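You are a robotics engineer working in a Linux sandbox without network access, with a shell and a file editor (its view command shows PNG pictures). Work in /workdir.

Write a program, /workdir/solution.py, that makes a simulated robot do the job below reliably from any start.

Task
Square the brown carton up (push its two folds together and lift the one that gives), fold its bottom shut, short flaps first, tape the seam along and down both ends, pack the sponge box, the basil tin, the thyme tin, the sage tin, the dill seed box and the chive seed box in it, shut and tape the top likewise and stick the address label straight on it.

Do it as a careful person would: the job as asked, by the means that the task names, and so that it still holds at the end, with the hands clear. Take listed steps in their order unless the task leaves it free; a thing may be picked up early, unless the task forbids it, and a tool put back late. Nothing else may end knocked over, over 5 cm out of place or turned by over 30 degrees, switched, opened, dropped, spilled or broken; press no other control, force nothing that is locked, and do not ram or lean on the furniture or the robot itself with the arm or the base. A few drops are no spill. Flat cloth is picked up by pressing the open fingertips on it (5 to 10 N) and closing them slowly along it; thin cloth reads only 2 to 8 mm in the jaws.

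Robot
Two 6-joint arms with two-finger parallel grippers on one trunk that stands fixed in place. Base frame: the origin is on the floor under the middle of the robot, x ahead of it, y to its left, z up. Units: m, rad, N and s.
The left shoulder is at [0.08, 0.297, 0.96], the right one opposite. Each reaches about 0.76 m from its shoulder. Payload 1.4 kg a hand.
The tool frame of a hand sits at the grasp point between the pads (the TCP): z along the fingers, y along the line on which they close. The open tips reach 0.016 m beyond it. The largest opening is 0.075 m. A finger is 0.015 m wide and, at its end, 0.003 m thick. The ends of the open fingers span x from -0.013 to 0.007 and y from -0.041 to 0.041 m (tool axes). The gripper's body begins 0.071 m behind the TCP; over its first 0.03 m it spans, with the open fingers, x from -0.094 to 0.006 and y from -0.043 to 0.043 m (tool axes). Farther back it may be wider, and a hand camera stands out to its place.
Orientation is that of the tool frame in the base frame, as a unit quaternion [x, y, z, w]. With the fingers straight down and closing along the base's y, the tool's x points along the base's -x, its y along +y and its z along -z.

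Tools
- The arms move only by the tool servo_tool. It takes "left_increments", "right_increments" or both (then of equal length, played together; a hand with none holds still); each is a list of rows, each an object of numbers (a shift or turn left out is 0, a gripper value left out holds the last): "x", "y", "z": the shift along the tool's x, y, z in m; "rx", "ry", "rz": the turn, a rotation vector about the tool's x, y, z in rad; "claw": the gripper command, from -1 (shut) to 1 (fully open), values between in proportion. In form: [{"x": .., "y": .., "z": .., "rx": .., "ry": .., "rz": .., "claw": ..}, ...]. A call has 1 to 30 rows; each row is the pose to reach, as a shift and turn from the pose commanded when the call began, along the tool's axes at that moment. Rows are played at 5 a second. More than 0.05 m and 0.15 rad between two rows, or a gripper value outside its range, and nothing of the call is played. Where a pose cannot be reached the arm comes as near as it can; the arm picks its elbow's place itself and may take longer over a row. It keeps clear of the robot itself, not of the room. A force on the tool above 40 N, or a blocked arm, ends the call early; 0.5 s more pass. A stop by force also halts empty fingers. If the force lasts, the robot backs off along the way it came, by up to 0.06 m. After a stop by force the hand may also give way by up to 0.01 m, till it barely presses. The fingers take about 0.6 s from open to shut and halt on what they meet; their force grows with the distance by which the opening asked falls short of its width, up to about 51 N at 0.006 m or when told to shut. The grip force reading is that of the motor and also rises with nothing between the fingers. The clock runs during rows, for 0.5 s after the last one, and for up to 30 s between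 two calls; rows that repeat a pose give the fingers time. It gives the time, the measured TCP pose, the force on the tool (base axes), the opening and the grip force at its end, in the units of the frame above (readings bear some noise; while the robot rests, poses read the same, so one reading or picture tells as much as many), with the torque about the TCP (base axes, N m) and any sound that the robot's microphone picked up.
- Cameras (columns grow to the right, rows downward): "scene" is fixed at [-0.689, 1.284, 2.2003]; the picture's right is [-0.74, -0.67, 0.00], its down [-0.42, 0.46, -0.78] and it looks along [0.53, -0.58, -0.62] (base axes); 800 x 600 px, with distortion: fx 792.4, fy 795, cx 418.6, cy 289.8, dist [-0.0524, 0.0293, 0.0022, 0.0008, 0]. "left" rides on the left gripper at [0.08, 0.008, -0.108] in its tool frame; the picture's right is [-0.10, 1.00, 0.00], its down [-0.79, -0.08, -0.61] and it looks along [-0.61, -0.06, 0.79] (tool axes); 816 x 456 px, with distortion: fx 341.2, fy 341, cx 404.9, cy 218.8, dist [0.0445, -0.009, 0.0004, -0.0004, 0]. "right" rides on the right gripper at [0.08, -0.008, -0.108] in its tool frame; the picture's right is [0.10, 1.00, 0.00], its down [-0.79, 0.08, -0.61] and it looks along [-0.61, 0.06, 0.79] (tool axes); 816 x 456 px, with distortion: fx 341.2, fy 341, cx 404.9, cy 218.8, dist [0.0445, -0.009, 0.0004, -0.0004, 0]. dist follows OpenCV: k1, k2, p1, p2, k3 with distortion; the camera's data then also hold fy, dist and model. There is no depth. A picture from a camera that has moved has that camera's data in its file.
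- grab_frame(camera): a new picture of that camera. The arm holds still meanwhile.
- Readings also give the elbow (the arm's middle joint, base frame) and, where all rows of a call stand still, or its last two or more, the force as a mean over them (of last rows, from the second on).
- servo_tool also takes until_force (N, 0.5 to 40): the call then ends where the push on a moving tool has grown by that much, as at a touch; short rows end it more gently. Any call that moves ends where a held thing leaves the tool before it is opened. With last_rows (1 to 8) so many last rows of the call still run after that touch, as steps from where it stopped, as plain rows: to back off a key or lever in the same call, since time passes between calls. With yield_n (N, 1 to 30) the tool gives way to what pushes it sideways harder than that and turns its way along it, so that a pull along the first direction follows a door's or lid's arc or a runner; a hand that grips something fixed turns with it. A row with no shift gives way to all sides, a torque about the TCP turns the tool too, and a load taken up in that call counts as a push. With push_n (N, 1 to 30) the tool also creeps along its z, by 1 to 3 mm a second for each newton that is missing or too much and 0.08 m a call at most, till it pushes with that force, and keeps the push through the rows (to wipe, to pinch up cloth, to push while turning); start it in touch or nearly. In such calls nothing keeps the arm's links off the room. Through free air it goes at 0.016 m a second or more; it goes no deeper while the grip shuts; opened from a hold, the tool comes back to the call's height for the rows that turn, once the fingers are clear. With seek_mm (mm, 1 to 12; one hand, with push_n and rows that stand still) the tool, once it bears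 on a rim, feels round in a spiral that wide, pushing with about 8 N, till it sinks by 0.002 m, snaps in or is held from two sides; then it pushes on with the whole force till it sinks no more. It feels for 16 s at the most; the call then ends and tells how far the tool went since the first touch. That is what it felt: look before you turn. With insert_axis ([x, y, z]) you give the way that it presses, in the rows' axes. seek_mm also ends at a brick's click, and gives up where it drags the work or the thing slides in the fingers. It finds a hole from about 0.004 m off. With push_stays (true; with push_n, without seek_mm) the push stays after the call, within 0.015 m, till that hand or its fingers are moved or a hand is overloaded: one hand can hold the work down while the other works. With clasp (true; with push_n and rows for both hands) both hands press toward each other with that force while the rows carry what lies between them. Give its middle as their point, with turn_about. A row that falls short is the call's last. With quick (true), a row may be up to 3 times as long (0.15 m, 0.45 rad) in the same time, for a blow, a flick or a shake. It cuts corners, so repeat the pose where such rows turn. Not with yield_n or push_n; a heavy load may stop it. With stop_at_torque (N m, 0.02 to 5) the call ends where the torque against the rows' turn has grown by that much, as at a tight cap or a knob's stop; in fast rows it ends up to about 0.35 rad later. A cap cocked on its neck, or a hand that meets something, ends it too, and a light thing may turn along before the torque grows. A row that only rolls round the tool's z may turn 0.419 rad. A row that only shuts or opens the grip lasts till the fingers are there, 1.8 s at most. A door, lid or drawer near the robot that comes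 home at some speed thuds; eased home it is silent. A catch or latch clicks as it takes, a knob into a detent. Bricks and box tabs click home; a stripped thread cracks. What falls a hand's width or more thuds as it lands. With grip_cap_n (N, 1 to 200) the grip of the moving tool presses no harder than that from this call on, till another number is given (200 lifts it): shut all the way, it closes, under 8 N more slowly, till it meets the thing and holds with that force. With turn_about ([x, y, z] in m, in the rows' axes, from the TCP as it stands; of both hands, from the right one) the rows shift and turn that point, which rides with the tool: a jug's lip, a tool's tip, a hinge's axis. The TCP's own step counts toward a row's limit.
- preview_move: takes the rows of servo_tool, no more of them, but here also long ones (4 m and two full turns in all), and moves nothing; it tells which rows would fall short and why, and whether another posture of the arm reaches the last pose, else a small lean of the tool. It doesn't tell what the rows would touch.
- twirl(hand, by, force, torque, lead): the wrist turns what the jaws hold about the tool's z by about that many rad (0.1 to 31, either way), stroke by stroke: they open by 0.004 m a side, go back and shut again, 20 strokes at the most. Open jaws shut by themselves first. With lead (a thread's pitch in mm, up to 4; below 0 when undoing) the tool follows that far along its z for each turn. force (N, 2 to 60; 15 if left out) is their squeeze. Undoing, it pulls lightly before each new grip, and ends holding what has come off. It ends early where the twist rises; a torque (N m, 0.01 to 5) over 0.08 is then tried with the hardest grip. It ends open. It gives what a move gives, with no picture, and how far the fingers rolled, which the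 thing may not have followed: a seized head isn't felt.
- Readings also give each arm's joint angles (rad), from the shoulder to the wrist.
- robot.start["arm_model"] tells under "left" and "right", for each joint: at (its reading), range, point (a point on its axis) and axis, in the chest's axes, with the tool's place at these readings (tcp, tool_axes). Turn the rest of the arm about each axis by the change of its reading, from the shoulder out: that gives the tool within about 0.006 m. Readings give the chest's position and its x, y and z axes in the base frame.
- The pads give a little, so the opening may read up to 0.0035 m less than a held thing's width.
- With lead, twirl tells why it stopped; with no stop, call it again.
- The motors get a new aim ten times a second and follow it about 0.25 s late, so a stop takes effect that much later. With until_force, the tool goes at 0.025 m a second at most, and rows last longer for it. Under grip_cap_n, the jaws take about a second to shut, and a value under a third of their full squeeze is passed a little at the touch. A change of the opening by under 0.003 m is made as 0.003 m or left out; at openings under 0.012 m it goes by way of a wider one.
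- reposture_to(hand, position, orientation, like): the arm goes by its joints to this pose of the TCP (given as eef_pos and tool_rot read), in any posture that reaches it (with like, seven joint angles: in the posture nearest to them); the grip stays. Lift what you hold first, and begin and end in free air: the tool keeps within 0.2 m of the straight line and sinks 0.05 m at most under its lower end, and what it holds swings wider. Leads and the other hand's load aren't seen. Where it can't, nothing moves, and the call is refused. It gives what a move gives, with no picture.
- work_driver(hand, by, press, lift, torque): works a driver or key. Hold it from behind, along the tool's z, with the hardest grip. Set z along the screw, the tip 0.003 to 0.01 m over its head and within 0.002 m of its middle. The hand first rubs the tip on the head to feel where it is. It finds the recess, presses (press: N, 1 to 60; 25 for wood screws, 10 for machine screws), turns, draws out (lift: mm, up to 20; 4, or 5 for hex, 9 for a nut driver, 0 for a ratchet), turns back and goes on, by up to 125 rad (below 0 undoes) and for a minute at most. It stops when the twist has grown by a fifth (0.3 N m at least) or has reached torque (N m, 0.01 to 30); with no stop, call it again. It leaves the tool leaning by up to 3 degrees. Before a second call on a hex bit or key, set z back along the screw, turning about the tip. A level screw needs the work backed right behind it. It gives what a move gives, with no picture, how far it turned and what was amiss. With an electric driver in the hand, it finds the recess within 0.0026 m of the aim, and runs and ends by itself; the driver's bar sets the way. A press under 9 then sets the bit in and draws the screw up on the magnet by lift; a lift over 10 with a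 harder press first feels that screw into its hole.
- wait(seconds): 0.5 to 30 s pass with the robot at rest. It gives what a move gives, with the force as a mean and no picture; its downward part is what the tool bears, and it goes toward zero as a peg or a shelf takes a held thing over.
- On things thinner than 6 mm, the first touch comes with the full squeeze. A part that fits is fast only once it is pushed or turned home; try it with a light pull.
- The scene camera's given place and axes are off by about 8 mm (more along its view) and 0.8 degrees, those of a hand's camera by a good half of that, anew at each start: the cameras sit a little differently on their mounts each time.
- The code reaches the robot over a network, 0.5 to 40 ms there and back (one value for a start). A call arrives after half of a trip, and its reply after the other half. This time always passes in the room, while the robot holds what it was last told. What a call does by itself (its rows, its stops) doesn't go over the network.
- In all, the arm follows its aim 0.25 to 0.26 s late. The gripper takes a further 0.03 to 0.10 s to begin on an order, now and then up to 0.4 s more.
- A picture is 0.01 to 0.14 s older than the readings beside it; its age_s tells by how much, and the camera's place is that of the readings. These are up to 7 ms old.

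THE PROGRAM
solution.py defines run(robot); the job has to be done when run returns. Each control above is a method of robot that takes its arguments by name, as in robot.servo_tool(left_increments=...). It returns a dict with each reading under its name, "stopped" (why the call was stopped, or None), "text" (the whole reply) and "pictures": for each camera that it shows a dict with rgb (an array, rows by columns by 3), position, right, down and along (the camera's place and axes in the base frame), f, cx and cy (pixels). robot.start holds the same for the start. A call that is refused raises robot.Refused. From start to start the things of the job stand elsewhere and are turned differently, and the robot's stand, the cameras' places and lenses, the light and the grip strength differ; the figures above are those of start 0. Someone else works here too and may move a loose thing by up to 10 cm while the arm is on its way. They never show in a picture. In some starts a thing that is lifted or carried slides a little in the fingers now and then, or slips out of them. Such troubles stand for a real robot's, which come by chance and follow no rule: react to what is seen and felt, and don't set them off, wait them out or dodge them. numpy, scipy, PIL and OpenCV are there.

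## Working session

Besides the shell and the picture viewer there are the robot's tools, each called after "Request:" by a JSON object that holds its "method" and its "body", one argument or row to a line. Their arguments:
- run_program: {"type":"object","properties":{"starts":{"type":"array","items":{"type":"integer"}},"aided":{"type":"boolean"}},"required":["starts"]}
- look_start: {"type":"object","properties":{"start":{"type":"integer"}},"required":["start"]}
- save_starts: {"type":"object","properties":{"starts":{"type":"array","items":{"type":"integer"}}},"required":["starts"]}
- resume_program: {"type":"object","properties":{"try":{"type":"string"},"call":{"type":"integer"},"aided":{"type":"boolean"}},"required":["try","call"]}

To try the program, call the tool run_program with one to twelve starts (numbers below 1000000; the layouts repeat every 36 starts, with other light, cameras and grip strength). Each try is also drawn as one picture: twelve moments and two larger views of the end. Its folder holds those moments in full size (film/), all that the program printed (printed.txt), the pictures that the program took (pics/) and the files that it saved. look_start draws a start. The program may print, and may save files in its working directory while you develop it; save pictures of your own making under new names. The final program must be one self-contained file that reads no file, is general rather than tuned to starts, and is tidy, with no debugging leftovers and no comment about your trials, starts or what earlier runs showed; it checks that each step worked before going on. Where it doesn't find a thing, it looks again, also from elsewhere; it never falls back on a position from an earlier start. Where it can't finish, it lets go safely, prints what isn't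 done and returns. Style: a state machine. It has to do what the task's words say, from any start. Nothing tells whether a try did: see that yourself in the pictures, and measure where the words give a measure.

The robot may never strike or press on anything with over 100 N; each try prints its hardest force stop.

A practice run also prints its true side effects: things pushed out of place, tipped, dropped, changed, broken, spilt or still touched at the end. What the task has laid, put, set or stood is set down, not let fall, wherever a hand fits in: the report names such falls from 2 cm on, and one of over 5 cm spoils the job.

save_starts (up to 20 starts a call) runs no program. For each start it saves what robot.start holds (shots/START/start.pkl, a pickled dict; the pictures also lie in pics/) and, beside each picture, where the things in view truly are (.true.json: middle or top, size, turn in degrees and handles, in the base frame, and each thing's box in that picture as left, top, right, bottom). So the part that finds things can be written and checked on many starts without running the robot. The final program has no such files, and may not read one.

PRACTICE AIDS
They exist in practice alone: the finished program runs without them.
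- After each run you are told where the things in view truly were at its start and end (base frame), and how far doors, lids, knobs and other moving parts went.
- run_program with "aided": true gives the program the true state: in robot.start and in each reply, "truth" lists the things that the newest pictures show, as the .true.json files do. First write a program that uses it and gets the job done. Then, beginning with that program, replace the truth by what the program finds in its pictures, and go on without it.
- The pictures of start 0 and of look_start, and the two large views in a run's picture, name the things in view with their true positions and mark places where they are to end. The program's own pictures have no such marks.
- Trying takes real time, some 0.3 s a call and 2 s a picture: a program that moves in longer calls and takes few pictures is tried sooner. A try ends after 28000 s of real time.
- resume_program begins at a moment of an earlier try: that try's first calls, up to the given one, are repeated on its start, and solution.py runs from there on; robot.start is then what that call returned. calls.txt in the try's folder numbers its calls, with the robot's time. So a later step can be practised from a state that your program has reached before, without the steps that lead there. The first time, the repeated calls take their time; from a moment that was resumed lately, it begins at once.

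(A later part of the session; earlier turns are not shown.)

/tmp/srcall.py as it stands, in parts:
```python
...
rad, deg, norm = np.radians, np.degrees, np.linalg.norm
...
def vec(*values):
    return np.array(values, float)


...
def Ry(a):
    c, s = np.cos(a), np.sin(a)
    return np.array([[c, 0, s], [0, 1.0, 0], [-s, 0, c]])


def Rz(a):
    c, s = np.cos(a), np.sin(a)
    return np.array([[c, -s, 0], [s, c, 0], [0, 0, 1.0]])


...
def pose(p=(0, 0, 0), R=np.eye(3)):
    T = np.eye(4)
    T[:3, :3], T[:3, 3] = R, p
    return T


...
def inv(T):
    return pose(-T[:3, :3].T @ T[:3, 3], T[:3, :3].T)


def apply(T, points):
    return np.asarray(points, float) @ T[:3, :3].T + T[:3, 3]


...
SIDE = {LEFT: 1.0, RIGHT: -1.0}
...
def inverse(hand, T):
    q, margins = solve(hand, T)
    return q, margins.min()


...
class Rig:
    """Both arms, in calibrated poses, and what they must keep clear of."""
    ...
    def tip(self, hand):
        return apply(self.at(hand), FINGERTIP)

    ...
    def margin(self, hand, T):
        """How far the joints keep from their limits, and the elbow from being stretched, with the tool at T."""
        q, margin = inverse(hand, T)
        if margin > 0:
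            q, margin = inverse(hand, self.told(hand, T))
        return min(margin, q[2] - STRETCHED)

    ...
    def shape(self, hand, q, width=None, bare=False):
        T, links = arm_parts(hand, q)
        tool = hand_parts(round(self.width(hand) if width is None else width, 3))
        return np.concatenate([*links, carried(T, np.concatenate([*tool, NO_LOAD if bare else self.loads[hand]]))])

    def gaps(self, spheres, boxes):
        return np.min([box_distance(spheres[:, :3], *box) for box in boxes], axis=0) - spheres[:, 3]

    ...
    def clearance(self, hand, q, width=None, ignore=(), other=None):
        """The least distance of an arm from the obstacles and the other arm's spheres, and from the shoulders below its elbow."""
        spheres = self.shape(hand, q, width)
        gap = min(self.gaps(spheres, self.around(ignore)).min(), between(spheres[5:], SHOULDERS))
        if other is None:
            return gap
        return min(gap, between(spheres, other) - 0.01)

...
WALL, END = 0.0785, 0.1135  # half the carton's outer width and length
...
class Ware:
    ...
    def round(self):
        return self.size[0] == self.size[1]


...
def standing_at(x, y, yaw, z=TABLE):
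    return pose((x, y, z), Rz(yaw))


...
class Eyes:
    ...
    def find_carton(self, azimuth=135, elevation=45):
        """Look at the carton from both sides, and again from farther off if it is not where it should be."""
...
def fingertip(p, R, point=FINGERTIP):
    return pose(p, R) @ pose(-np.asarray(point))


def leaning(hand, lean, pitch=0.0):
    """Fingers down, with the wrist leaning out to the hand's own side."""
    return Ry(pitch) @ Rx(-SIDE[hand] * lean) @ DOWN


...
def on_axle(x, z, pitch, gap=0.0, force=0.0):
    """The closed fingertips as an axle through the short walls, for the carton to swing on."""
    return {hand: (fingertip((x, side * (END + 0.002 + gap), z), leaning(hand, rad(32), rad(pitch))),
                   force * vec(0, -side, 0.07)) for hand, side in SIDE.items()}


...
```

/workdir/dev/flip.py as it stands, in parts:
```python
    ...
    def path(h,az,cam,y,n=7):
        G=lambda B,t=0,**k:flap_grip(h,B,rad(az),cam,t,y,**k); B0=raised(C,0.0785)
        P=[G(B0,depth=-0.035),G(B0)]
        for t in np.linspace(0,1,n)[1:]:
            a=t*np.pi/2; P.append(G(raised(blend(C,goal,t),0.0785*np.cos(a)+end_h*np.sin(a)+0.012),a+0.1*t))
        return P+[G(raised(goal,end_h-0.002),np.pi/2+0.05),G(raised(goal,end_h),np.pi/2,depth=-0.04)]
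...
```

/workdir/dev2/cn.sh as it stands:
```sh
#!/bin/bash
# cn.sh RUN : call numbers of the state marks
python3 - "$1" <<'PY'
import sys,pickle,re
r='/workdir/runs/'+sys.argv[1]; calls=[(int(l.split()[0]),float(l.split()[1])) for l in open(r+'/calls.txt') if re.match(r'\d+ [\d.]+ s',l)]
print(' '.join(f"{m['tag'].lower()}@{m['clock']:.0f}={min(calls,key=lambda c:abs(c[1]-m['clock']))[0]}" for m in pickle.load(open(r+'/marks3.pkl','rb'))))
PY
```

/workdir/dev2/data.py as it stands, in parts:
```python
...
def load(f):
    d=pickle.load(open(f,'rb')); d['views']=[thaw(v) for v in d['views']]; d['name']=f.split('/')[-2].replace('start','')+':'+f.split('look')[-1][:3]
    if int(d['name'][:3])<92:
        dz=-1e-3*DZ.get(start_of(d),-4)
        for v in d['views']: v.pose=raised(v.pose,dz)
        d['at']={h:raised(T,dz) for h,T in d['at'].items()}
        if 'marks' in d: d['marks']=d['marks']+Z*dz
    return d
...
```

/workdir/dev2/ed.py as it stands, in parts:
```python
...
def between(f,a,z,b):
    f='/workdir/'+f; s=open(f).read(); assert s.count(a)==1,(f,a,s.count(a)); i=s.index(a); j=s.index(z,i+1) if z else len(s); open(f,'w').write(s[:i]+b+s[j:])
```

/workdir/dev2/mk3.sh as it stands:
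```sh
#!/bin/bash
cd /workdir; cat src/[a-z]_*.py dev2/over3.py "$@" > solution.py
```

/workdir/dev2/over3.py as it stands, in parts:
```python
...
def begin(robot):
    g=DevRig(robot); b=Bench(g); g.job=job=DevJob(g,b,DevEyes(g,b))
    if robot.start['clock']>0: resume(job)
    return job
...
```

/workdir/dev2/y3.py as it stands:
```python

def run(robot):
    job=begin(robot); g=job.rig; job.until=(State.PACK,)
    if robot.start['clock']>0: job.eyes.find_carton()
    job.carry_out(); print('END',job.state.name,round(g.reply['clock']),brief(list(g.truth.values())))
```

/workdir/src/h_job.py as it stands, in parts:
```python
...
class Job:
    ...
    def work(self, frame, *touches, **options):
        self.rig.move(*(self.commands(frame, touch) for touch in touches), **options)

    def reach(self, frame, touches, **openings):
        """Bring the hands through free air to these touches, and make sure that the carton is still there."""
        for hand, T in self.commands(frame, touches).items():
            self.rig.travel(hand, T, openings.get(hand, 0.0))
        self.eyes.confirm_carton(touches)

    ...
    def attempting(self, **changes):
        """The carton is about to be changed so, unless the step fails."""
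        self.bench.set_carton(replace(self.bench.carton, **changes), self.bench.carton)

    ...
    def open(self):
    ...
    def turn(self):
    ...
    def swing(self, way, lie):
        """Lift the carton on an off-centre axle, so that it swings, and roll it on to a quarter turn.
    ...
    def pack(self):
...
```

```bash
cd /workdir && cat dev2/py; sed -n 1,40p dev2/data.py; cat > /tmp/p1.py <<'E'
from data import *
class R:
    start=pickle.load(open('/workdir/shots/3/start.pkl','rb'))
rig=Rig(R)
for cx in (0.42,0.46,0.50):
  C=standing_at(cx,-0.012,rad(2))
  for x,z,ps in ((-0.044,WALL,(-30,-40,-50,-60)),(-0.04,0.14,(10,20,30,40)),(-0.1,0.14,(10,20,30,40)),(-0.01,0.095,(15,25,35,45))):
    o=[]
    for p in ps:
        t=on_axle(x,z,p,0.02); s=''
        for h in HANDS:
            T=C@t[h][0]; q,m=inverse(h,T); sp=rig.shape(h,q,0.0)
            s+=f' {h[0]} m{rig.margin(h,T):.2f} tab{rig.gaps(sp,[rig.obstacles["table"]]).min()*1e3:.0f} o{rig.clearance(h,q,0.0,("table",))*1e3:.0f}'
        o.append(f'[{p}:{s}]')
    print(cx,x,z,*o)
E
dev2/py /tmp/p1.py
```

```text
#!/bin/bash
rm -f /tmp/m.png; export OMP_NUM_THREADS=1 OPENBLAS_NUM_THREADS=1; PYTHONPATH=/workdir/dev2:$PYTHONPATH exec python "$@"
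"""offline access to recorded looks"""
import sys,glob,pickle,os,importlib,time
os.environ.setdefault('OMP_NUM_THREADS','1'); os.environ.setdefault('OPENBLAS_NUM_THREADS','1')
sys.path.insert(0,'/workdir'); sys.path.insert(0,'/workdir/dev')
src=''.join(open(f).read() for f in sorted(glob.glob('/workdir/src/[a-z]_*.py')))
open('/tmp/srcall.py','w').write(src); exec(compile(src,'/tmp/srcall.py','exec'),globals())
np.set_printoptions(precision=4,suppress=True,linewidth=200)
def thaw(d):
    v=View(dict(rgb=cv2.imdecode(d['png'],1),f=d['lens'][0,0],fy=d['lens'][1,1],cx=d['lens'][0,2],cy=d['lens'][1,2],dist=d['dist']),d['hand'],d['q'],np.zeros(15),d['opening'],d['other_arm']); v.pose=d['pose']; return v
def files(run,kind='*'): return sorted(glob.glob(f'/workdir/runs/{run}*/look*_{kind}.pkl'))
def load(f):
    d=pickle.load(open(f,'rb')); d['views']=[thaw(v) for v in d['views']]; d['name']=f.split('/')[-2].replace('start','')+':'+f.split('look')[-1][:3]
    if int(d['name'][:3])<92:
        dz=-1e-3*DZ.get(start_of(d),-4)
        for v in d['views']: v.pose=raised(v.pose,dz)
        d['at']={h:raised(T,dz) for h,T in d['at'].items()}
        if 'marks' in d: d['marks']=d['marks']+Z*dz
    return d
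DZ={16:-4.2,18:-2.2,19:-2.4,3:-7.1,2:-2.6,5:-4.3,7:-4.5,0:-3.5}
def cart(c): return Carton(c[0],Lie[c[1]],c[2],c[3])
def bright(im,g=0.7): return (255*(im/255.)**g).astype('uint8')
def show(ims,cols=2,scale=1.0):
    ims=[cv2.resize(i,None,fx=scale,fy=scale,interpolation=cv2.INTER_AREA) for i in ims]; h=max(i.shape[0] for i in ims); w=max(i.shape[1] for i in ims); cols=min(cols,len(ims))
    W=np.zeros((h*((len(ims)+cols-1)//cols),w*cols,3),'uint8')
    for k,i in enumerate(ims): W[k//cols*h:k//cols*h+i.shape[0],k%cols*w:k%cols*w+i.shape[1]]=i if i.ndim==3 else i[...,None]
    cv2.imwrite('/tmp/m.png',W[...,::-1])
def ortho(v,z=TABLE,x=(0.15,0.85),y=(-0.8,0.75),res=0.002):
    xs=np.arange(x[1],x[0],-res); ys=np.arange(y[1],y[0],-res); P=np.stack([*np.meshgrid(xs,ys,indexing='ij'),np.full((len(xs),len(ys)),z)],-1)
    return cv2.remap(v.rgb,v.project(P).astype('float32'),None,cv2.INTER_LINEAR)
def start_of(d): return int(d['name'].split('_')[1].split(':')[0])
def station_of(start):
    from lay import layout
    L=layout(start)['address label']; return standing_at(*L['centre'][:2],rad(L['yaw']+90),GUN_HEIGHT)@pose((0.005,0.137,0))
def cvals(c): return np.r_[c.place[:2,3],yaw_of(c.place),0,c.opening,c.flaps]
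def overlay(fit,k,edges=False,crop=True,zoom=1):
    v=fit.views[k]; im=bright(v.rgb).copy(); im[~v.free]//=2
    if edges: im[v.edge_distance.min(0)==0]=(0,0,255)
    px,n,b,l=in_picture(v,fit.points[:,fit.seen[k]]); ev=lookup(v.evidence(1.3),b,px); ok=lookup(v.free[None],0,px)
    im=cv2.resize(im,None,fx=zoom,fy=zoom,interpolation=cv2.INTER_CUBIC)
    for p,e in zip(px[ok],ev[ok]): cv2.circle(im,tuple((((p+.5)*zoom-.5)*8).round().astype(int)),8,(0,255,0) if e>30 else (255,0,0),-1,cv2.LINE_AA,3)
0.42 -0.044 0.0785 [-30: l m0.59 tab74 o73 r m0.65 tab74 o86] [-40: l m0.44 tab73 o66 r m0.48 tab73 o79] [-50: l m0.29 tab54 o61 r m0.32 tab54 o68] [-60: l m0.17 tab30 o38 r m0.19 tab30 o43]
0.42 -0.04 0.14 [10: l m0.53 tab136 o90 r m0.40 tab136 o86] [20: l m0.31 tab134 o82 r m0.17 tab134 o77] [30: l m0.09 tab128 o71 r m-0.04 tab128 o66] [40: l m-0.13 tab111 o60 r m-0.29 tab111 o52]
0.42 -0.1 0.14 [10: l m0.66 tab136 o97 r m0.53 tab136 o95] [20: l m0.47 tab134 o92 r m0.34 tab134 o89] [30: l m0.28 tab128 o85 r m0.15 tab128 o81] [40: l m0.10 tab111 o76 r m-0.01 tab111 o72]
0.42 -0.01 0.095 [15: l m0.47 tab90 o76 r m0.33 tab90 o71] [25: l m0.22 tab88 o64 r m0.06 tab88 o58] [35: l m-0.04 tab74 o50 r m-0.24 tab74 o40] [45: l m-0.43 tab57 o26 r m-0.55 tab57 o21]
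0.46 -0.044 0.0785 [-30: l m0.76 tab74 o98 r m0.82 tab74 o97] [-40: l m0.59 tab73 o99 r m0.64 tab73 o99] [-50: l m0.45 tab54 o91 r m0.49 tab54 o98] [-60: l m0.32 tab30 o71 r m0.35 tab30 o77]
0.46 -0.04 0.14 [10: l m0.42 tab136 o82 r m0.28 tab136 o77] [20: l m0.17 tab134 o71 r m0.01 tab134 o65] [30: l m-0.09 tab128 o57 r m-0.31 tab128 o46] [40: l m-0.52 tab111 o30 r m-0.58 tab108 o30]
0.46 -0.1 0.14 [10: l m0.58 tab136 o93 r m0.45 tab136 o90] [20: l m0.37 tab134 o86 r m0.23 tab134 o82] [30: l m0.16 tab128 o77 r m0.02 tab128 o72] [40: l m-0.03 tab111 o66 r m-0.18 tab111 o60]
0.46 -0.01 0.095 [15: l m0.32 tab90 o65 r m0.15 tab90 o58] [25: l m-0.01 tab88 o48 r m-0.48 tab87 o30] [35: l m-0.48 tab73 o26 r m-0.48 tab72 o25] [45: l m-0.50 tab57 o21 r m-0.58 tab57 o21]
0.5 -0.044 0.0785 [-30: l m0.94 tab74 o95 r m1.01 tab74 o93] [-40: l m0.76 tab73 o96 r m0.82 tab73 o95] [-50: l m0.61 tab54 o96 r m0.65 tab54 o96] [-60: l m0.48 tab30 o94 r m0.52 tab30 o94]
0.5 -0.04 0.14 [10: l m0.27 tab136 o71 r m0.11 tab136 o64] [20: l m-0.04 tab134 o55 r m-0.48 tab132 o38] [30: l m-0.48 tab125 o34 r m-0.48 tab122 o34] [40: l m-0.52 tab105 o30 r m-0.60 tab104 o29]
0.5 -0.1 0.14 [10: l m0.48 tab136 o86 r m0.34 tab136 o82] [20: l m0.25 tab134 o77 r m0.10 tab134 o72] [30: l m0.00 tab128 o65 r m-0.14 tab128 o58] [40: l m-0.24 tab111 o51 r m-0.49 tab111 o37]
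0.5 -0.01 0.095 [15: l m-0.14 tab90 o46 r m-0.48 tab88 o33] [25: l m-0.48 tab85 o29 r m-0.48 tab83 o29] [35: l m-0.55 tab71 o25 r m-0.73 tab70 o25] [45: l m-0.81 tab56 o21 r m-0.98 tab56 o21]
```

```bash
cd /workdir && bash dev2/cn.sh 112_start11 | tr '\n' ' ' | cut -c1-1500; echo; bash dev2/cn.sh 112_start39 | tr '\n' ' ' | cut -c1-1500; grep -n "FINGERTIP =" src/*.py; sed -n 115,142p src/b_arms.py
```

```text
open@156=100 open@268=130 square@281=135 square@339=153 stand@339=153 stand@393=169 fold_short@393=169 fold_short@492=206 fold_long@492=206 fold_long@552=224 fold_long@606=241 tape@606=241 check_tape@806=327 turn@855=347 turn@900=363 turn@943=379 turn@984=395 turn@1023=411 pack@1023=411 pack@1138=457 pack@1172=474 pack@1237=501 pack@1296=523 pack@1359=546 pack@1418=570 pack@1475=593 fold_short@1475=593 fold_short@1576=629 fold_long@1576=629 fold_long@1684=666 fold_long@1740=683 tape@1740=683 check_tape@1924=757 return_gun@1974=777 return_gun@1999=790 label@1999=790 label@2052=811 label@2139=847 done@2139=847 

open@153=100 open@262=129 square@275=134 square@334=152 stand@334=152 stand@392=169 fold_short@392=169 fold_short@485=205 fold_long@485=205 fold_long@552=224 fold_long@639=256 tape@639=256 check_tape@860=346 turn@916=368 turn@959=384 turn@1000=400 turn@1039=416 pack@1039=416 pack@1174=465 pack@1208=481 pack@1273=508 pack@1385=551 pack@1455=579 pack@1527=607 pack@1596=631 pack@1700=666 pack@1756=688 pack@1812=710 pack@1865=731 pack@1918=753 pack@1972=775 pack@2026=797 pack@2081=819 
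src/b_arms.py:10:FINGERTIP = vec(0, 0, 0.016)
@functools.lru_cache(maxsize=None)
def hand_parts(width):
    """Spheres round each finger, the plate behind them, the motor and the camera, in the tool's frame."""
    steps = np.linspace(0, 1, 7)[:, None]
    fingers = [np.concatenate([vec(x0, side * (width / 2 + y0), 0.016) * (1 - steps) + vec(x1, side * (width / 2 + y1), -0.056) * steps
                               for x0, x1 in ((0.007, 0.007), (-0.004, -0.045), (-0.014, -0.096))
                               for y0, y1 in ((0, 0), (0.003, 0.028))]) for side in (-1, 1)]
    slide = 0.045 + 0.28 * width
    plate = grid(np.linspace(-0.094, 0.006, 5), np.linspace(-slide, slide, 5), (-0.06, -0.086))
    camera = apply(pose((0.087, 0, -0.117), Ry(-0.656)), grid((-0.012, 0.012), (-0.02, 0, 0.02), (-0.003, 0.003)))
    return [*map(balls, fingers), balls(plate), balls(grid([-0.044], [0], (-0.11, -0.14, -0.17)), 0.032),
            balls(np.r_[grid((0, 0.025, 0.05), [0], [-0.123]), camera], 0.012)]


def arm_parts(hand, q):
    """The tool's pose, and spheres round the upper arm, the forearm and the wrist."""
    (top, elbow, knuckle, wrist), link, T = chain(hand, q)
    steps, back = np.linspace(0, 1, 7)[:, None], link[:, 0]
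    return T, [balls(top + (elbow - top) * steps[2:], 0.05), balls(elbow + (knuckle - elbow) * steps[1:], 0.045),
               balls([wrist, wrist - 0.04 * back, wrist - 0.07 * back, (knuckle + wrist) / 2 - 0.06 * back], 0.036)]


def camera_mount(hand, errors=np.zeros(15)):
    side = SIDE[hand]
    R = axes((-0.609, -0.059 * side, 0.791), (-0.097 * side, 0.9953, 0))
    return pose((0.08, 0.008 * side, -0.1077), R) @ nudge(errors[9:])
```

```bash
cd /workdir && cat > dev2/y5.py <<'E'

def axle(x,z,pitch,gap=0.0,force=0.0,lean=32,roll=0):
    return {hand: (fingertip((x, side * (END + 0.002 + gap), z), leaning(hand, rad(lean), rad(pitch))@Rz(rad(roll)*side)), force * vec(0, -side, 0.07)) for hand, side in SIDE.items()}
def run(robot):
    job=begin(robot); g=job.rig; job.eyes.find_carton(); C0=job.bench.carton.place; c=g.truth['brown carton']; T0=standing_at(*c['centre'][:2],rad(c['yaw']+90))
    def now():
        c=g.truth['brown carton']; return standing_at(*c['centre'][:2],rad(c['yaw']+90))@inv(T0)@C0,c
    def local():
        c=g.truth['brown carton']; F=pose(c['centre'],Rz(rad(c['yaw']+90))@Ry(rad(180-c['tilt'])))
        return f"{180-c['tilt']}:"+'/'.join('%d,%d'%tuple((apply(inv(F),g.tip(h))*1e3).round()[[0,2]]) for h in HANDS)
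    job.reach(C0,axle(-.045,WALL,-30,gap=.02))
    for x,p0,p1,lean,roll,F in V0:
        C,c0=now(); k=dict(lean=lean,roll=roll); x/=1e3; o=[]
        job.work(C,axle(x,WALL,p0,gap=.02,**k),speed=.05,dwell=1)
        job.work(C,axle(x,WALL,p0,force=F,**k),speed=.05,dwell=1); o.append(local())
        way=[axle(x,WALL+.06*t,p0+(p1-p0)*t,force=F,**k) for t in np.linspace(0,1,5)]
        for w in way[1:]: job.work(C,w,speed=.04,turn=.3); o.append(local())
        job.work(C,*way[-2::-1],speed=.04,turn=.3,dwell=2); o.append(local())
        job.work(C,axle(x,WALL,p0,gap=.02,**k),speed=.05,dwell=1); c3=now()[1]
        print(round(x*1e3),p0,p1,lean,roll,F,*o,'after',c3['centre'],round(c3['yaw']),c3['tilt'])
        if c3['tilt']<170: break
V0=[(-20,-30,-30,32,0,8),(-42,-30,-30,32,0,8),(-20,-30,10,32,0,8),(-36,-30,10,32,0,8),(-42,-30,10,32,0,8),(-36,-30,10,26,0,8),(-42,-30,10,26,0,8),(-36,-52,12,32,0,8),(-42,-52,12,32,0,8),(-42,-52,12,26,0,8),(-36,-52,12,32,0,12)]
E
dev2/mk3.sh dev2/y5.py
```

```text
(no output)
```

Request:
{"method": "resume_program", "body": {
  "try": "112_start11",
  "call": 363,
  "aided": true
}}

```text
start 11: the program ran to its end; ended at 1004 s after 66 calls; force stops 0; side effects: none; picture: runs/113_start11/film.png
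truly, at the start (base frame, m): brown carton middle [0.468, 0.061, 0.742], turned -88.0 degrees; sponge box middle [0.565, 0.404, 0.77], turned -90.0 degrees; brown carton inside top [0.424, 0.059, 0.818], turned -88.0 degrees; basil tin middle [0.39, 0.315, 0.765], turned -101.0 degrees; thyme tin middle [0.478, 0.311, 0.765], turned -93.0 degrees; sage tin middle [0.566, 0.307, 0.765], turned -85.0 degrees; dill seed box middle [0.393, 0.412, 0.761], turned -95.0 degrees; chive seed box middle [0.475, 0.408, 0.761], turned -93.0 degrees; address label middle [0.506, -0.429, 0.824], turned -84.0 degrees; brown carton back bottom flap middle [0.385, -0.092, 0.751], turned to 0.0 degrees (shut 90.0, open 0.0); brown carton front bottom flap middle [0.38, 0.058, 0.742], turned to 0.0 degrees (shut 90.0, open 0.0); brown carton left bottom flap middle [0.382, 0.093, 0.748], turned to 0.0 degrees (shut 90.0, open 0.0); brown carton back wall middle [0.473, -0.089, 0.751], turned to 178.0 degrees (shut 90.0, open 0.0); brown carton left wall middle [0.467, 0.096, 0.748], turned to 2.0 degrees (shut 90.0, open 0.0); goods board middle [0.481, 0.361, 0.744], turned -93.0 degrees; brown carton back top flap middle [0.562, -0.086, 0.751], turned to 0.0 degrees (shut 90.0, open 0.0)
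truly, at the end (base frame, m): brown carton middle [0.47, -0.017, 0.792], turned -92.0 degrees; sponge box middle [0.565, 0.404, 0.77], turned -90.0 degrees; basil tin middle [0.39, 0.315, 0.765], turned -101.0 degrees; thyme tin middle [0.478, 0.311, 0.765], turned -93.0 degrees; sage tin middle [0.566, 0.307, 0.765], turned -85.0 degrees; dill seed box middle [0.393, 0.412, 0.761], turned -95.0 degrees; chive seed box middle [0.475, 0.408, 0.761], turned -93.0 degrees; address label middle [0.506, -0.429, 0.824], turned -84.0 degrees; brown carton left wall middle [0.397, 0.095, 0.793], turned to 87.4 degrees (shut 90.0, open 0.0); brown carton right wall middle [0.388, -0.129, 0.793], turned to 87.4 degrees (shut 90.0, open 0.0); brown carton right top flap middle [0.388, -0.128, 0.878], turned to 1.0 degrees (shut 90.0, open 0.0); brown carton left top flap middle [0.398, 0.095, 0.878], turned to -0.1 degrees (shut 90.0, open 0.0); brown carton right bottom flap middle [0.388, -0.091, 0.746], turned to 89.8 degrees (shut 90.0, open 0.0); brown carton back wall middle [0.316, -0.017, 0.793], turned to 92.6 degrees (shut 90.0, open 0.0); brown carton back top flap middle [0.317, -0.017, 0.882], turned to 1.0 degrees (shut 90.0, open 0.0); green tape gun middle [0.375, -0.328, 0.778], turned 56.0 degrees
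truly, parts that move: brown carton back bottom flap turns from 90 (shut) to 0 (open) degrees: 0 at the start, -9.1 to 90.4 on the way, 89.8 at the end; brown carton front bottom flap turns from 90 (shut) to 0 (open) degrees: 0 at the start, -7.7 to 90.4 on the way, 90.2 at the end; brown carton left bottom flap turns from 90 (shut) to 0 (open) degrees: 0 at the start, 0 to 157.2 on the way, 91.7 at the end; brown carton back wall turns from 90 (shut) to 0 (open) degrees: 178 at the start, 45 to 178 on the way, 92.6 at the end; brown carton left wall turns from 90 (shut) to 0 (open) degrees: 2 at the start, 2 to 135.1 on the way, 87.4 at the end; brown carton back top flap turns from 90 (shut) to 0 (open) degrees: 0 at the start, 0 to 2.9 on the way, 1 at the end; brown carton left top flap turns from 90 (shut) to 0 (open) degrees: 0 at the start, -0.1 to 0 on the way, -0.1 at the end; brown carton front top flap turns from 90 (shut) to 0 (open) degrees: 0 at the start, -3 to 1.2 on the way, -1 at the end
resumed 112_start11 TURN 900 0.0
-20 -30 -30 32 0 8 0:-24,-69/-28,-71 1:-23,-69/-27,-71 1:-23,-69/-27,-71 1:-22,-67/-27,-71 1:-22,-68/-27,-70 0:-25,-69/-28,-72 after [0.43, -0.012, 0.895] -87 180
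-42 -30 -30 32 0 8 0:-46,-69/-49,-71 1:-46,-68/-48,-69 1:-46,-68/-48,-70 1:-45,-69/-48,-70 2:-44,-68/-47,-71 0:-48,-71/-46,-72 after [0.431, -0.012, 0.895] -88 180
-20 -30 10 32 0 8 0:-25,-68/-30,-71 8:-25,-69/-29,-71 19:-24,-70/-27,-72 29:-24,-70/-27,-72 40:-24,-71/-26,-72 0:-24,-70/-28,-73 after [0.433, -0.013, 0.895] -89 180
-36 -30 10 32 0 8 0:-39,-70/-43,-71 9:-39,-71/-41,-73 19:-40,-71/-42,-73 30:-39,-72/-41,-73 41:-38,-72/-39,-73 0:-39,-71/-42,-73 after [0.432, -0.014, 0.895] -90 180
-42 -30 10 32 0 8 0:-46,-70/-51,-71 7:-47,-69/-48,-70 19:-46,-71/-48,-72 30:-45,-71/-46,-72 41:-45,-72/-46,-72 0:-44,-73/-41,-72 after [0.429, -0.015, 0.895] -91 180
-36 -30 10 26 0 8 0:-40,-70/-41,-71 8:-39,-69/-41,-72 19:-38,-71/-39,-72 29:-38,-70/-39,-72 40:-37,-71/-38,-72 0:-38,-72/-40,-74 after [0.427, -0.016, 0.895] -92 180
-42 -30 10 26 0 8 0:-46,-70/-48,-71 0:-46,-60/-42,-60 10:-45,-60/-44,-60 24:-46,-60/-41,-58 45:-42,-56/-42,-56 78:-16,-88/-16,-84 after [0.47, -0.017, 0.792] -92 90
```

```bash
cd /workdir && python3 - <<'E'
import sys; sys.path.insert(0,'dev2')
from ed import *
between('src/g_touches.py',"# The axle's place and the hands' pitch in each quarter turn","TURNING = [",'''# The axle's place and the hands' pitch in each quarter turn: up till the carton hangs aslant, back, down onto
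# its far edge, and forward over that edge.
FIRST_QUARTER = [(-0.055, 0.125, -55), (-0.05, 0.15, -33), (-0.045, 0.175, -11), (-0.04, 0.197, 8), (-0.075, 0.197, 8),
                 (-0.07, 0.181, 8), (-0.025, 0.173, 12), (0.005, 0.158, 15), (0.015, 0.132, 15)]
SECOND_QUARTER = [(-0.022, WALL, -52), (-0.028, 0.107, -38), (-0.04, 0.126, -12), (-0.062, 0.126, 13), (-0.06, 0.102, 13),
                  (-0.04, 0.092, 14), (-0.02, 0.073, 15)]
''')
between('src/h_job.py',"    def swing(self, way, lie):","    def pack(self):",'''    def swing(self, way, lie):
        """Lift the carton between the fingertips, tilt it, and roll it on to a quarter turn."""
        C = self.bench.carton.place
        held = [on_axle(*stop, force=8) for stop in way]
        self.reach(C, on_axle(*way[0], gap=0.02))
        self.attempting(place=C @ pose(X * way[-1][0]), lie=lie, flaps=np.zeros(4))
        self.work(C, held[0], speed=0.05, dwell=1)
        self.work(C, *held[1:4], speed=0.04, turn=0.3, dwell=2)
        self.work(C, *held[4:], speed=0.04, dwell=2)
        self.work(C, on_axle(*way[-1], gap=0.02), speed=0.05)
        self.eyes.find_carton()

''')
E
cat dev2/ed.py; grep -n "TURNING = " -B7 -A1 src/g_touches.py; grep -n "def swing" -A14 src/h_job.py; dev2/mk3.sh dev2/y3.py
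```

```text
def sub(f,a,b):
    f='/workdir/'+f; s=open(f).read(); assert s.count(a)==1,(f,a,s.count(a)); open(f,'w').write(s.replace(a,b))
def between(f,a,z,b):
    f='/workdir/'+f; s=open(f).read(); assert s.count(a)==1,(f,a,s.count(a)); i=s.index(a); j=s.index(z,i+1) if z else len(s); open(f,'w').write(s[:i]+b+s[j:])
222-          on_seam(0.148, -0.015, 52), on_seam(0.125, -0.066, 33), on_seam(0.155, -0.04, 40), on_seam(0.15, 0.035, 45)]
223-# The axle's place and the hands' pitch in each quarter turn: up till the carton hangs aslant, back, down onto
224-# its far edge, and forward over that edge.
225-FIRST_QUARTER = [(-0.055, 0.125, -55), (-0.05, 0.15, -33), (-0.045, 0.175, -11), (-0.04, 0.197, 8), (-0.075, 0.197, 8),
226-                 (-0.07, 0.181, 8), (-0.025, 0.173, 12), (0.005, 0.158, 15), (0.015, 0.132, 15)]
227-SECOND_QUARTER = [(-0.022, WALL, -52), (-0.028, 0.107, -38), (-0.04, 0.126, -12), (-0.062, 0.126, 13), (-0.06, 0.102, 13),
228-                  (-0.04, 0.092, 14), (-0.02, 0.073, 15)]
229:TURNING = [on_axle(x, z + TABLE - BOTTOM_UP, pitch, 0.02) for x, z, pitch in FIRST_QUARTER[::2] + SECOND_QUARTER[::2]]
230-PACKING = [{LEFT: (raised(in_carton(ware, 0, ware.across, ware.along, ware.base), TABLE + 0.008 - UPRIGHT), NO_FORCE)}
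538:    def swing(self, way, lie):
539-        """Lift the carton between the fingertips, tilt it, and roll it on to a quarter turn."""
540-        C = self.bench.carton.place
541-        held = [on_axle(*stop, force=8) for stop in way]
542-        self.reach(C, on_axle(*way[0], gap=0.02))
543-        self.attempting(place=C @ pose(X * way[-1][0]), lie=lie, flaps=np.zeros(4))
544-        self.work(C, held[0], speed=0.05, dwell=1)
545-        self.work(C, *held[1:4], speed=0.04, turn=0.3, dwell=2)
546-        self.work(C, *held[4:], speed=0.04, dwell=2)
547-        self.work(C, on_axle(*way[-1], gap=0.02), speed=0.05)
548-        self.eyes.find_carton()
549-
550-    def pack(self):
551-        waiting = [ware for ware in WARES if ware not in self.packed]
552-        if not waiting:
```

Request:
{"method": "resume_program", "body": {
  "try": "112_start11",
  "call": 363,
  "aided": true
}}

```text
start 11: the program ran to its end; ended at 945 s after 22 calls; force stops 0; side effects: none; picture: runs/114_start11/film.png
truly, at the start (base frame, m): brown carton middle [0.468, 0.061, 0.742], turned -88.0 degrees; sponge box middle [0.565, 0.404, 0.77], turned -90.0 degrees; brown carton inside top [0.424, 0.059, 0.818], turned -88.0 degrees; basil tin middle [0.39, 0.315, 0.765], turned -101.0 degrees; thyme tin middle [0.478, 0.311, 0.765], turned -93.0 degrees; sage tin middle [0.566, 0.307, 0.765], turned -85.0 degrees; dill seed box middle [0.393, 0.412, 0.761], turned -95.0 degrees; chive seed box middle [0.475, 0.408, 0.761], turned -93.0 degrees; address label middle [0.506, -0.429, 0.824], turned -84.0 degrees; brown carton back bottom flap middle [0.385, -0.092, 0.751], turned to 0.0 degrees (shut 90.0, open 0.0); brown carton front bottom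 flap middle [0.38, 0.058, 0.742], turned to 0.0 degrees (shut 90.0, open 0.0); brown carton left bottom flap middle [0.382, 0.093, 0.748], turned to 0.0 degrees (shut 90.0, open 0.0); brown carton back wall middle [0.473, -0.089, 0.751], turned to 178.0 degrees (shut 90.0, open 0.0); brown carton left wall middle [0.467, 0.096, 0.748], turned to 2.0 degrees (shut 90.0, open 0.0); goods board middle [0.481, 0.361, 0.744], turned -93.0 degrees; brown carton back top flap middle [0.562, -0.086, 0.751], turned to 0.0 degrees (shut 90.0, open 0.0)
truly, at the end (base frame, m): brown carton middle [0.477, -0.011, 0.792], turned -90.0 degrees; sponge box middle [0.565, 0.404, 0.77], turned -90.0 degrees; brown carton inside top [0.4, -0.012, 0.748], turned -90.0 degrees; basil tin middle [0.39, 0.315, 0.765], turned -101.0 degrees; thyme tin middle [0.478, 0.311, 0.765], turned -93.0 degrees; sage tin middle [0.566, 0.307, 0.765], turned -85.0 degrees; dill seed box middle [0.393, 0.412, 0.761], turned -95.0 degrees; chive seed box middle [0.475, 0.408, 0.761], turned -93.0 degrees; address label middle [0.506, -0.429, 0.824], turned -84.0 degrees; brown carton right top flap middle [0.401, -0.126, 0.877], turned to 0.7 degrees (shut 90.0, open 0.0); brown carton left top flap middle [0.399, 0.097, 0.877], turned to -0.1 degrees (shut 90.0, open 0.0); brown carton back top flap middle [0.324, -0.018, 0.881], turned to 1.3 degrees (shut 90.0, open 0.0); brown carton right wall middle [0.4, -0.127, 0.792], turned to 87.4 degrees (shut 90.0, open 0.0); brown carton left wall middle [0.399, 0.097, 0.792], turned to 87.4 degrees (shut 90.0, open 0.0); brown carton front top flap middle [0.477, -0.011, 0.881], turned to -1.3 degrees (shut 90.0, open 0.0); brown carton back wall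 middle [0.323, -0.018, 0.792], turned to 92.6 degrees (shut 90.0, open 0.0)
truly, parts that move: brown carton back bottom flap turns from 90 (shut) to 0 (open) degrees: 0 at the start, 0 to 90.2 on the way, 90.2 at the end; brown carton front bottom flap turns from 90 (shut) to 0 (open) degrees: 0 at the start, 0 to 90.3 on the way, 90.3 at the end; brown carton left bottom flap turns from 90 (shut) to 0 (open) degrees: 0 at the start, 0 to 0 on the way, 0 at the end; brown carton back wall turns from 90 (shut) to 0 (open) degrees: 178 at the start, 92.6 to 178 on the way, 92.6 at the end; brown carton left wall turns from 90 (shut) to 0 (open) degrees: 2 at the start, 2 to 87.5 on the way, 87.4 at the end; brown carton back top flap turns from 90 (shut) to 0 (open) degrees: 0 at the start, 0 to 1.3 on the way, 1.3 at the end; brown carton right top flap turns from 90 (shut) to 0 (open) degrees: 0.7 at the start, 0.7 to 0.7 on the way, 0.7 at the end; brown carton left top flap turns from 90 (shut) to 0 (open) degrees: -0.1 at the start, -0.1 to -0.1 on the way, -0.1 at the end
resumed 112_start11 TURN 900 0.0
TURN 904; END DONE 945 bB90 bT1 bW93 fB90 fT-1 lB93 lT-0 lW87 rB91 rT1 rW87 |carton [0.477, -0.011, 0.792] -90 90 |gun [0.375, -0.328, 0.778] 56 0 |label [0.506, -0.429, 0.824] -84 0
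```

```bash
cd /workdir && grep -E 'swing:' runs/114_start11/log.txt | sed -E 's/ (b|f|l|r)[BTW]-?[0-9]+//g; s/\|gun[^|]*\|?//; s/label \[[^]]*\] -?[0-9]+ [0-9.]+//' | cut -c1-190; dev2/mk3.sh
```

```text
911.0 swing:2285 |carton [0.428, -0.011, 0.895] -87 180 | l[396, 120, 818]F[1, 0, 1]w0 r[317, -157, 963]F[0, 2, 2]w75
916.5 swing:2285 |carton [0.428, -0.011, 0.895] -87 180  l[395, 120, 818]F[1, 0, 1]w0 r[407, -150, 819]F[3, 0, -2]w0
919.5 swing:2287 |carton [0.435, -0.01, 0.895] -88 180 l[402, 96, 826]F[-2, 12, 2]w0 r[407, -126, 824]F[-4, -13, 5]w0
924.6 swing:2288 |carton [0.441, -0.013, 0.873] -89 114 l[362, 94, 868]F[-4, 7, 0]w0 r[367, -129, 868]F[-4, -7, -1]w0
927.6 swing:2289 |carton [0.476, -0.011, 0.792] -90 90 l[402, 97, 816]F[-6, 8, 0]w0 r[407, -125, 820]F[-6, -9, 4]w0
929.1 swing:2290 |carton [0.477, -0.011, 0.792] -90 90 
```

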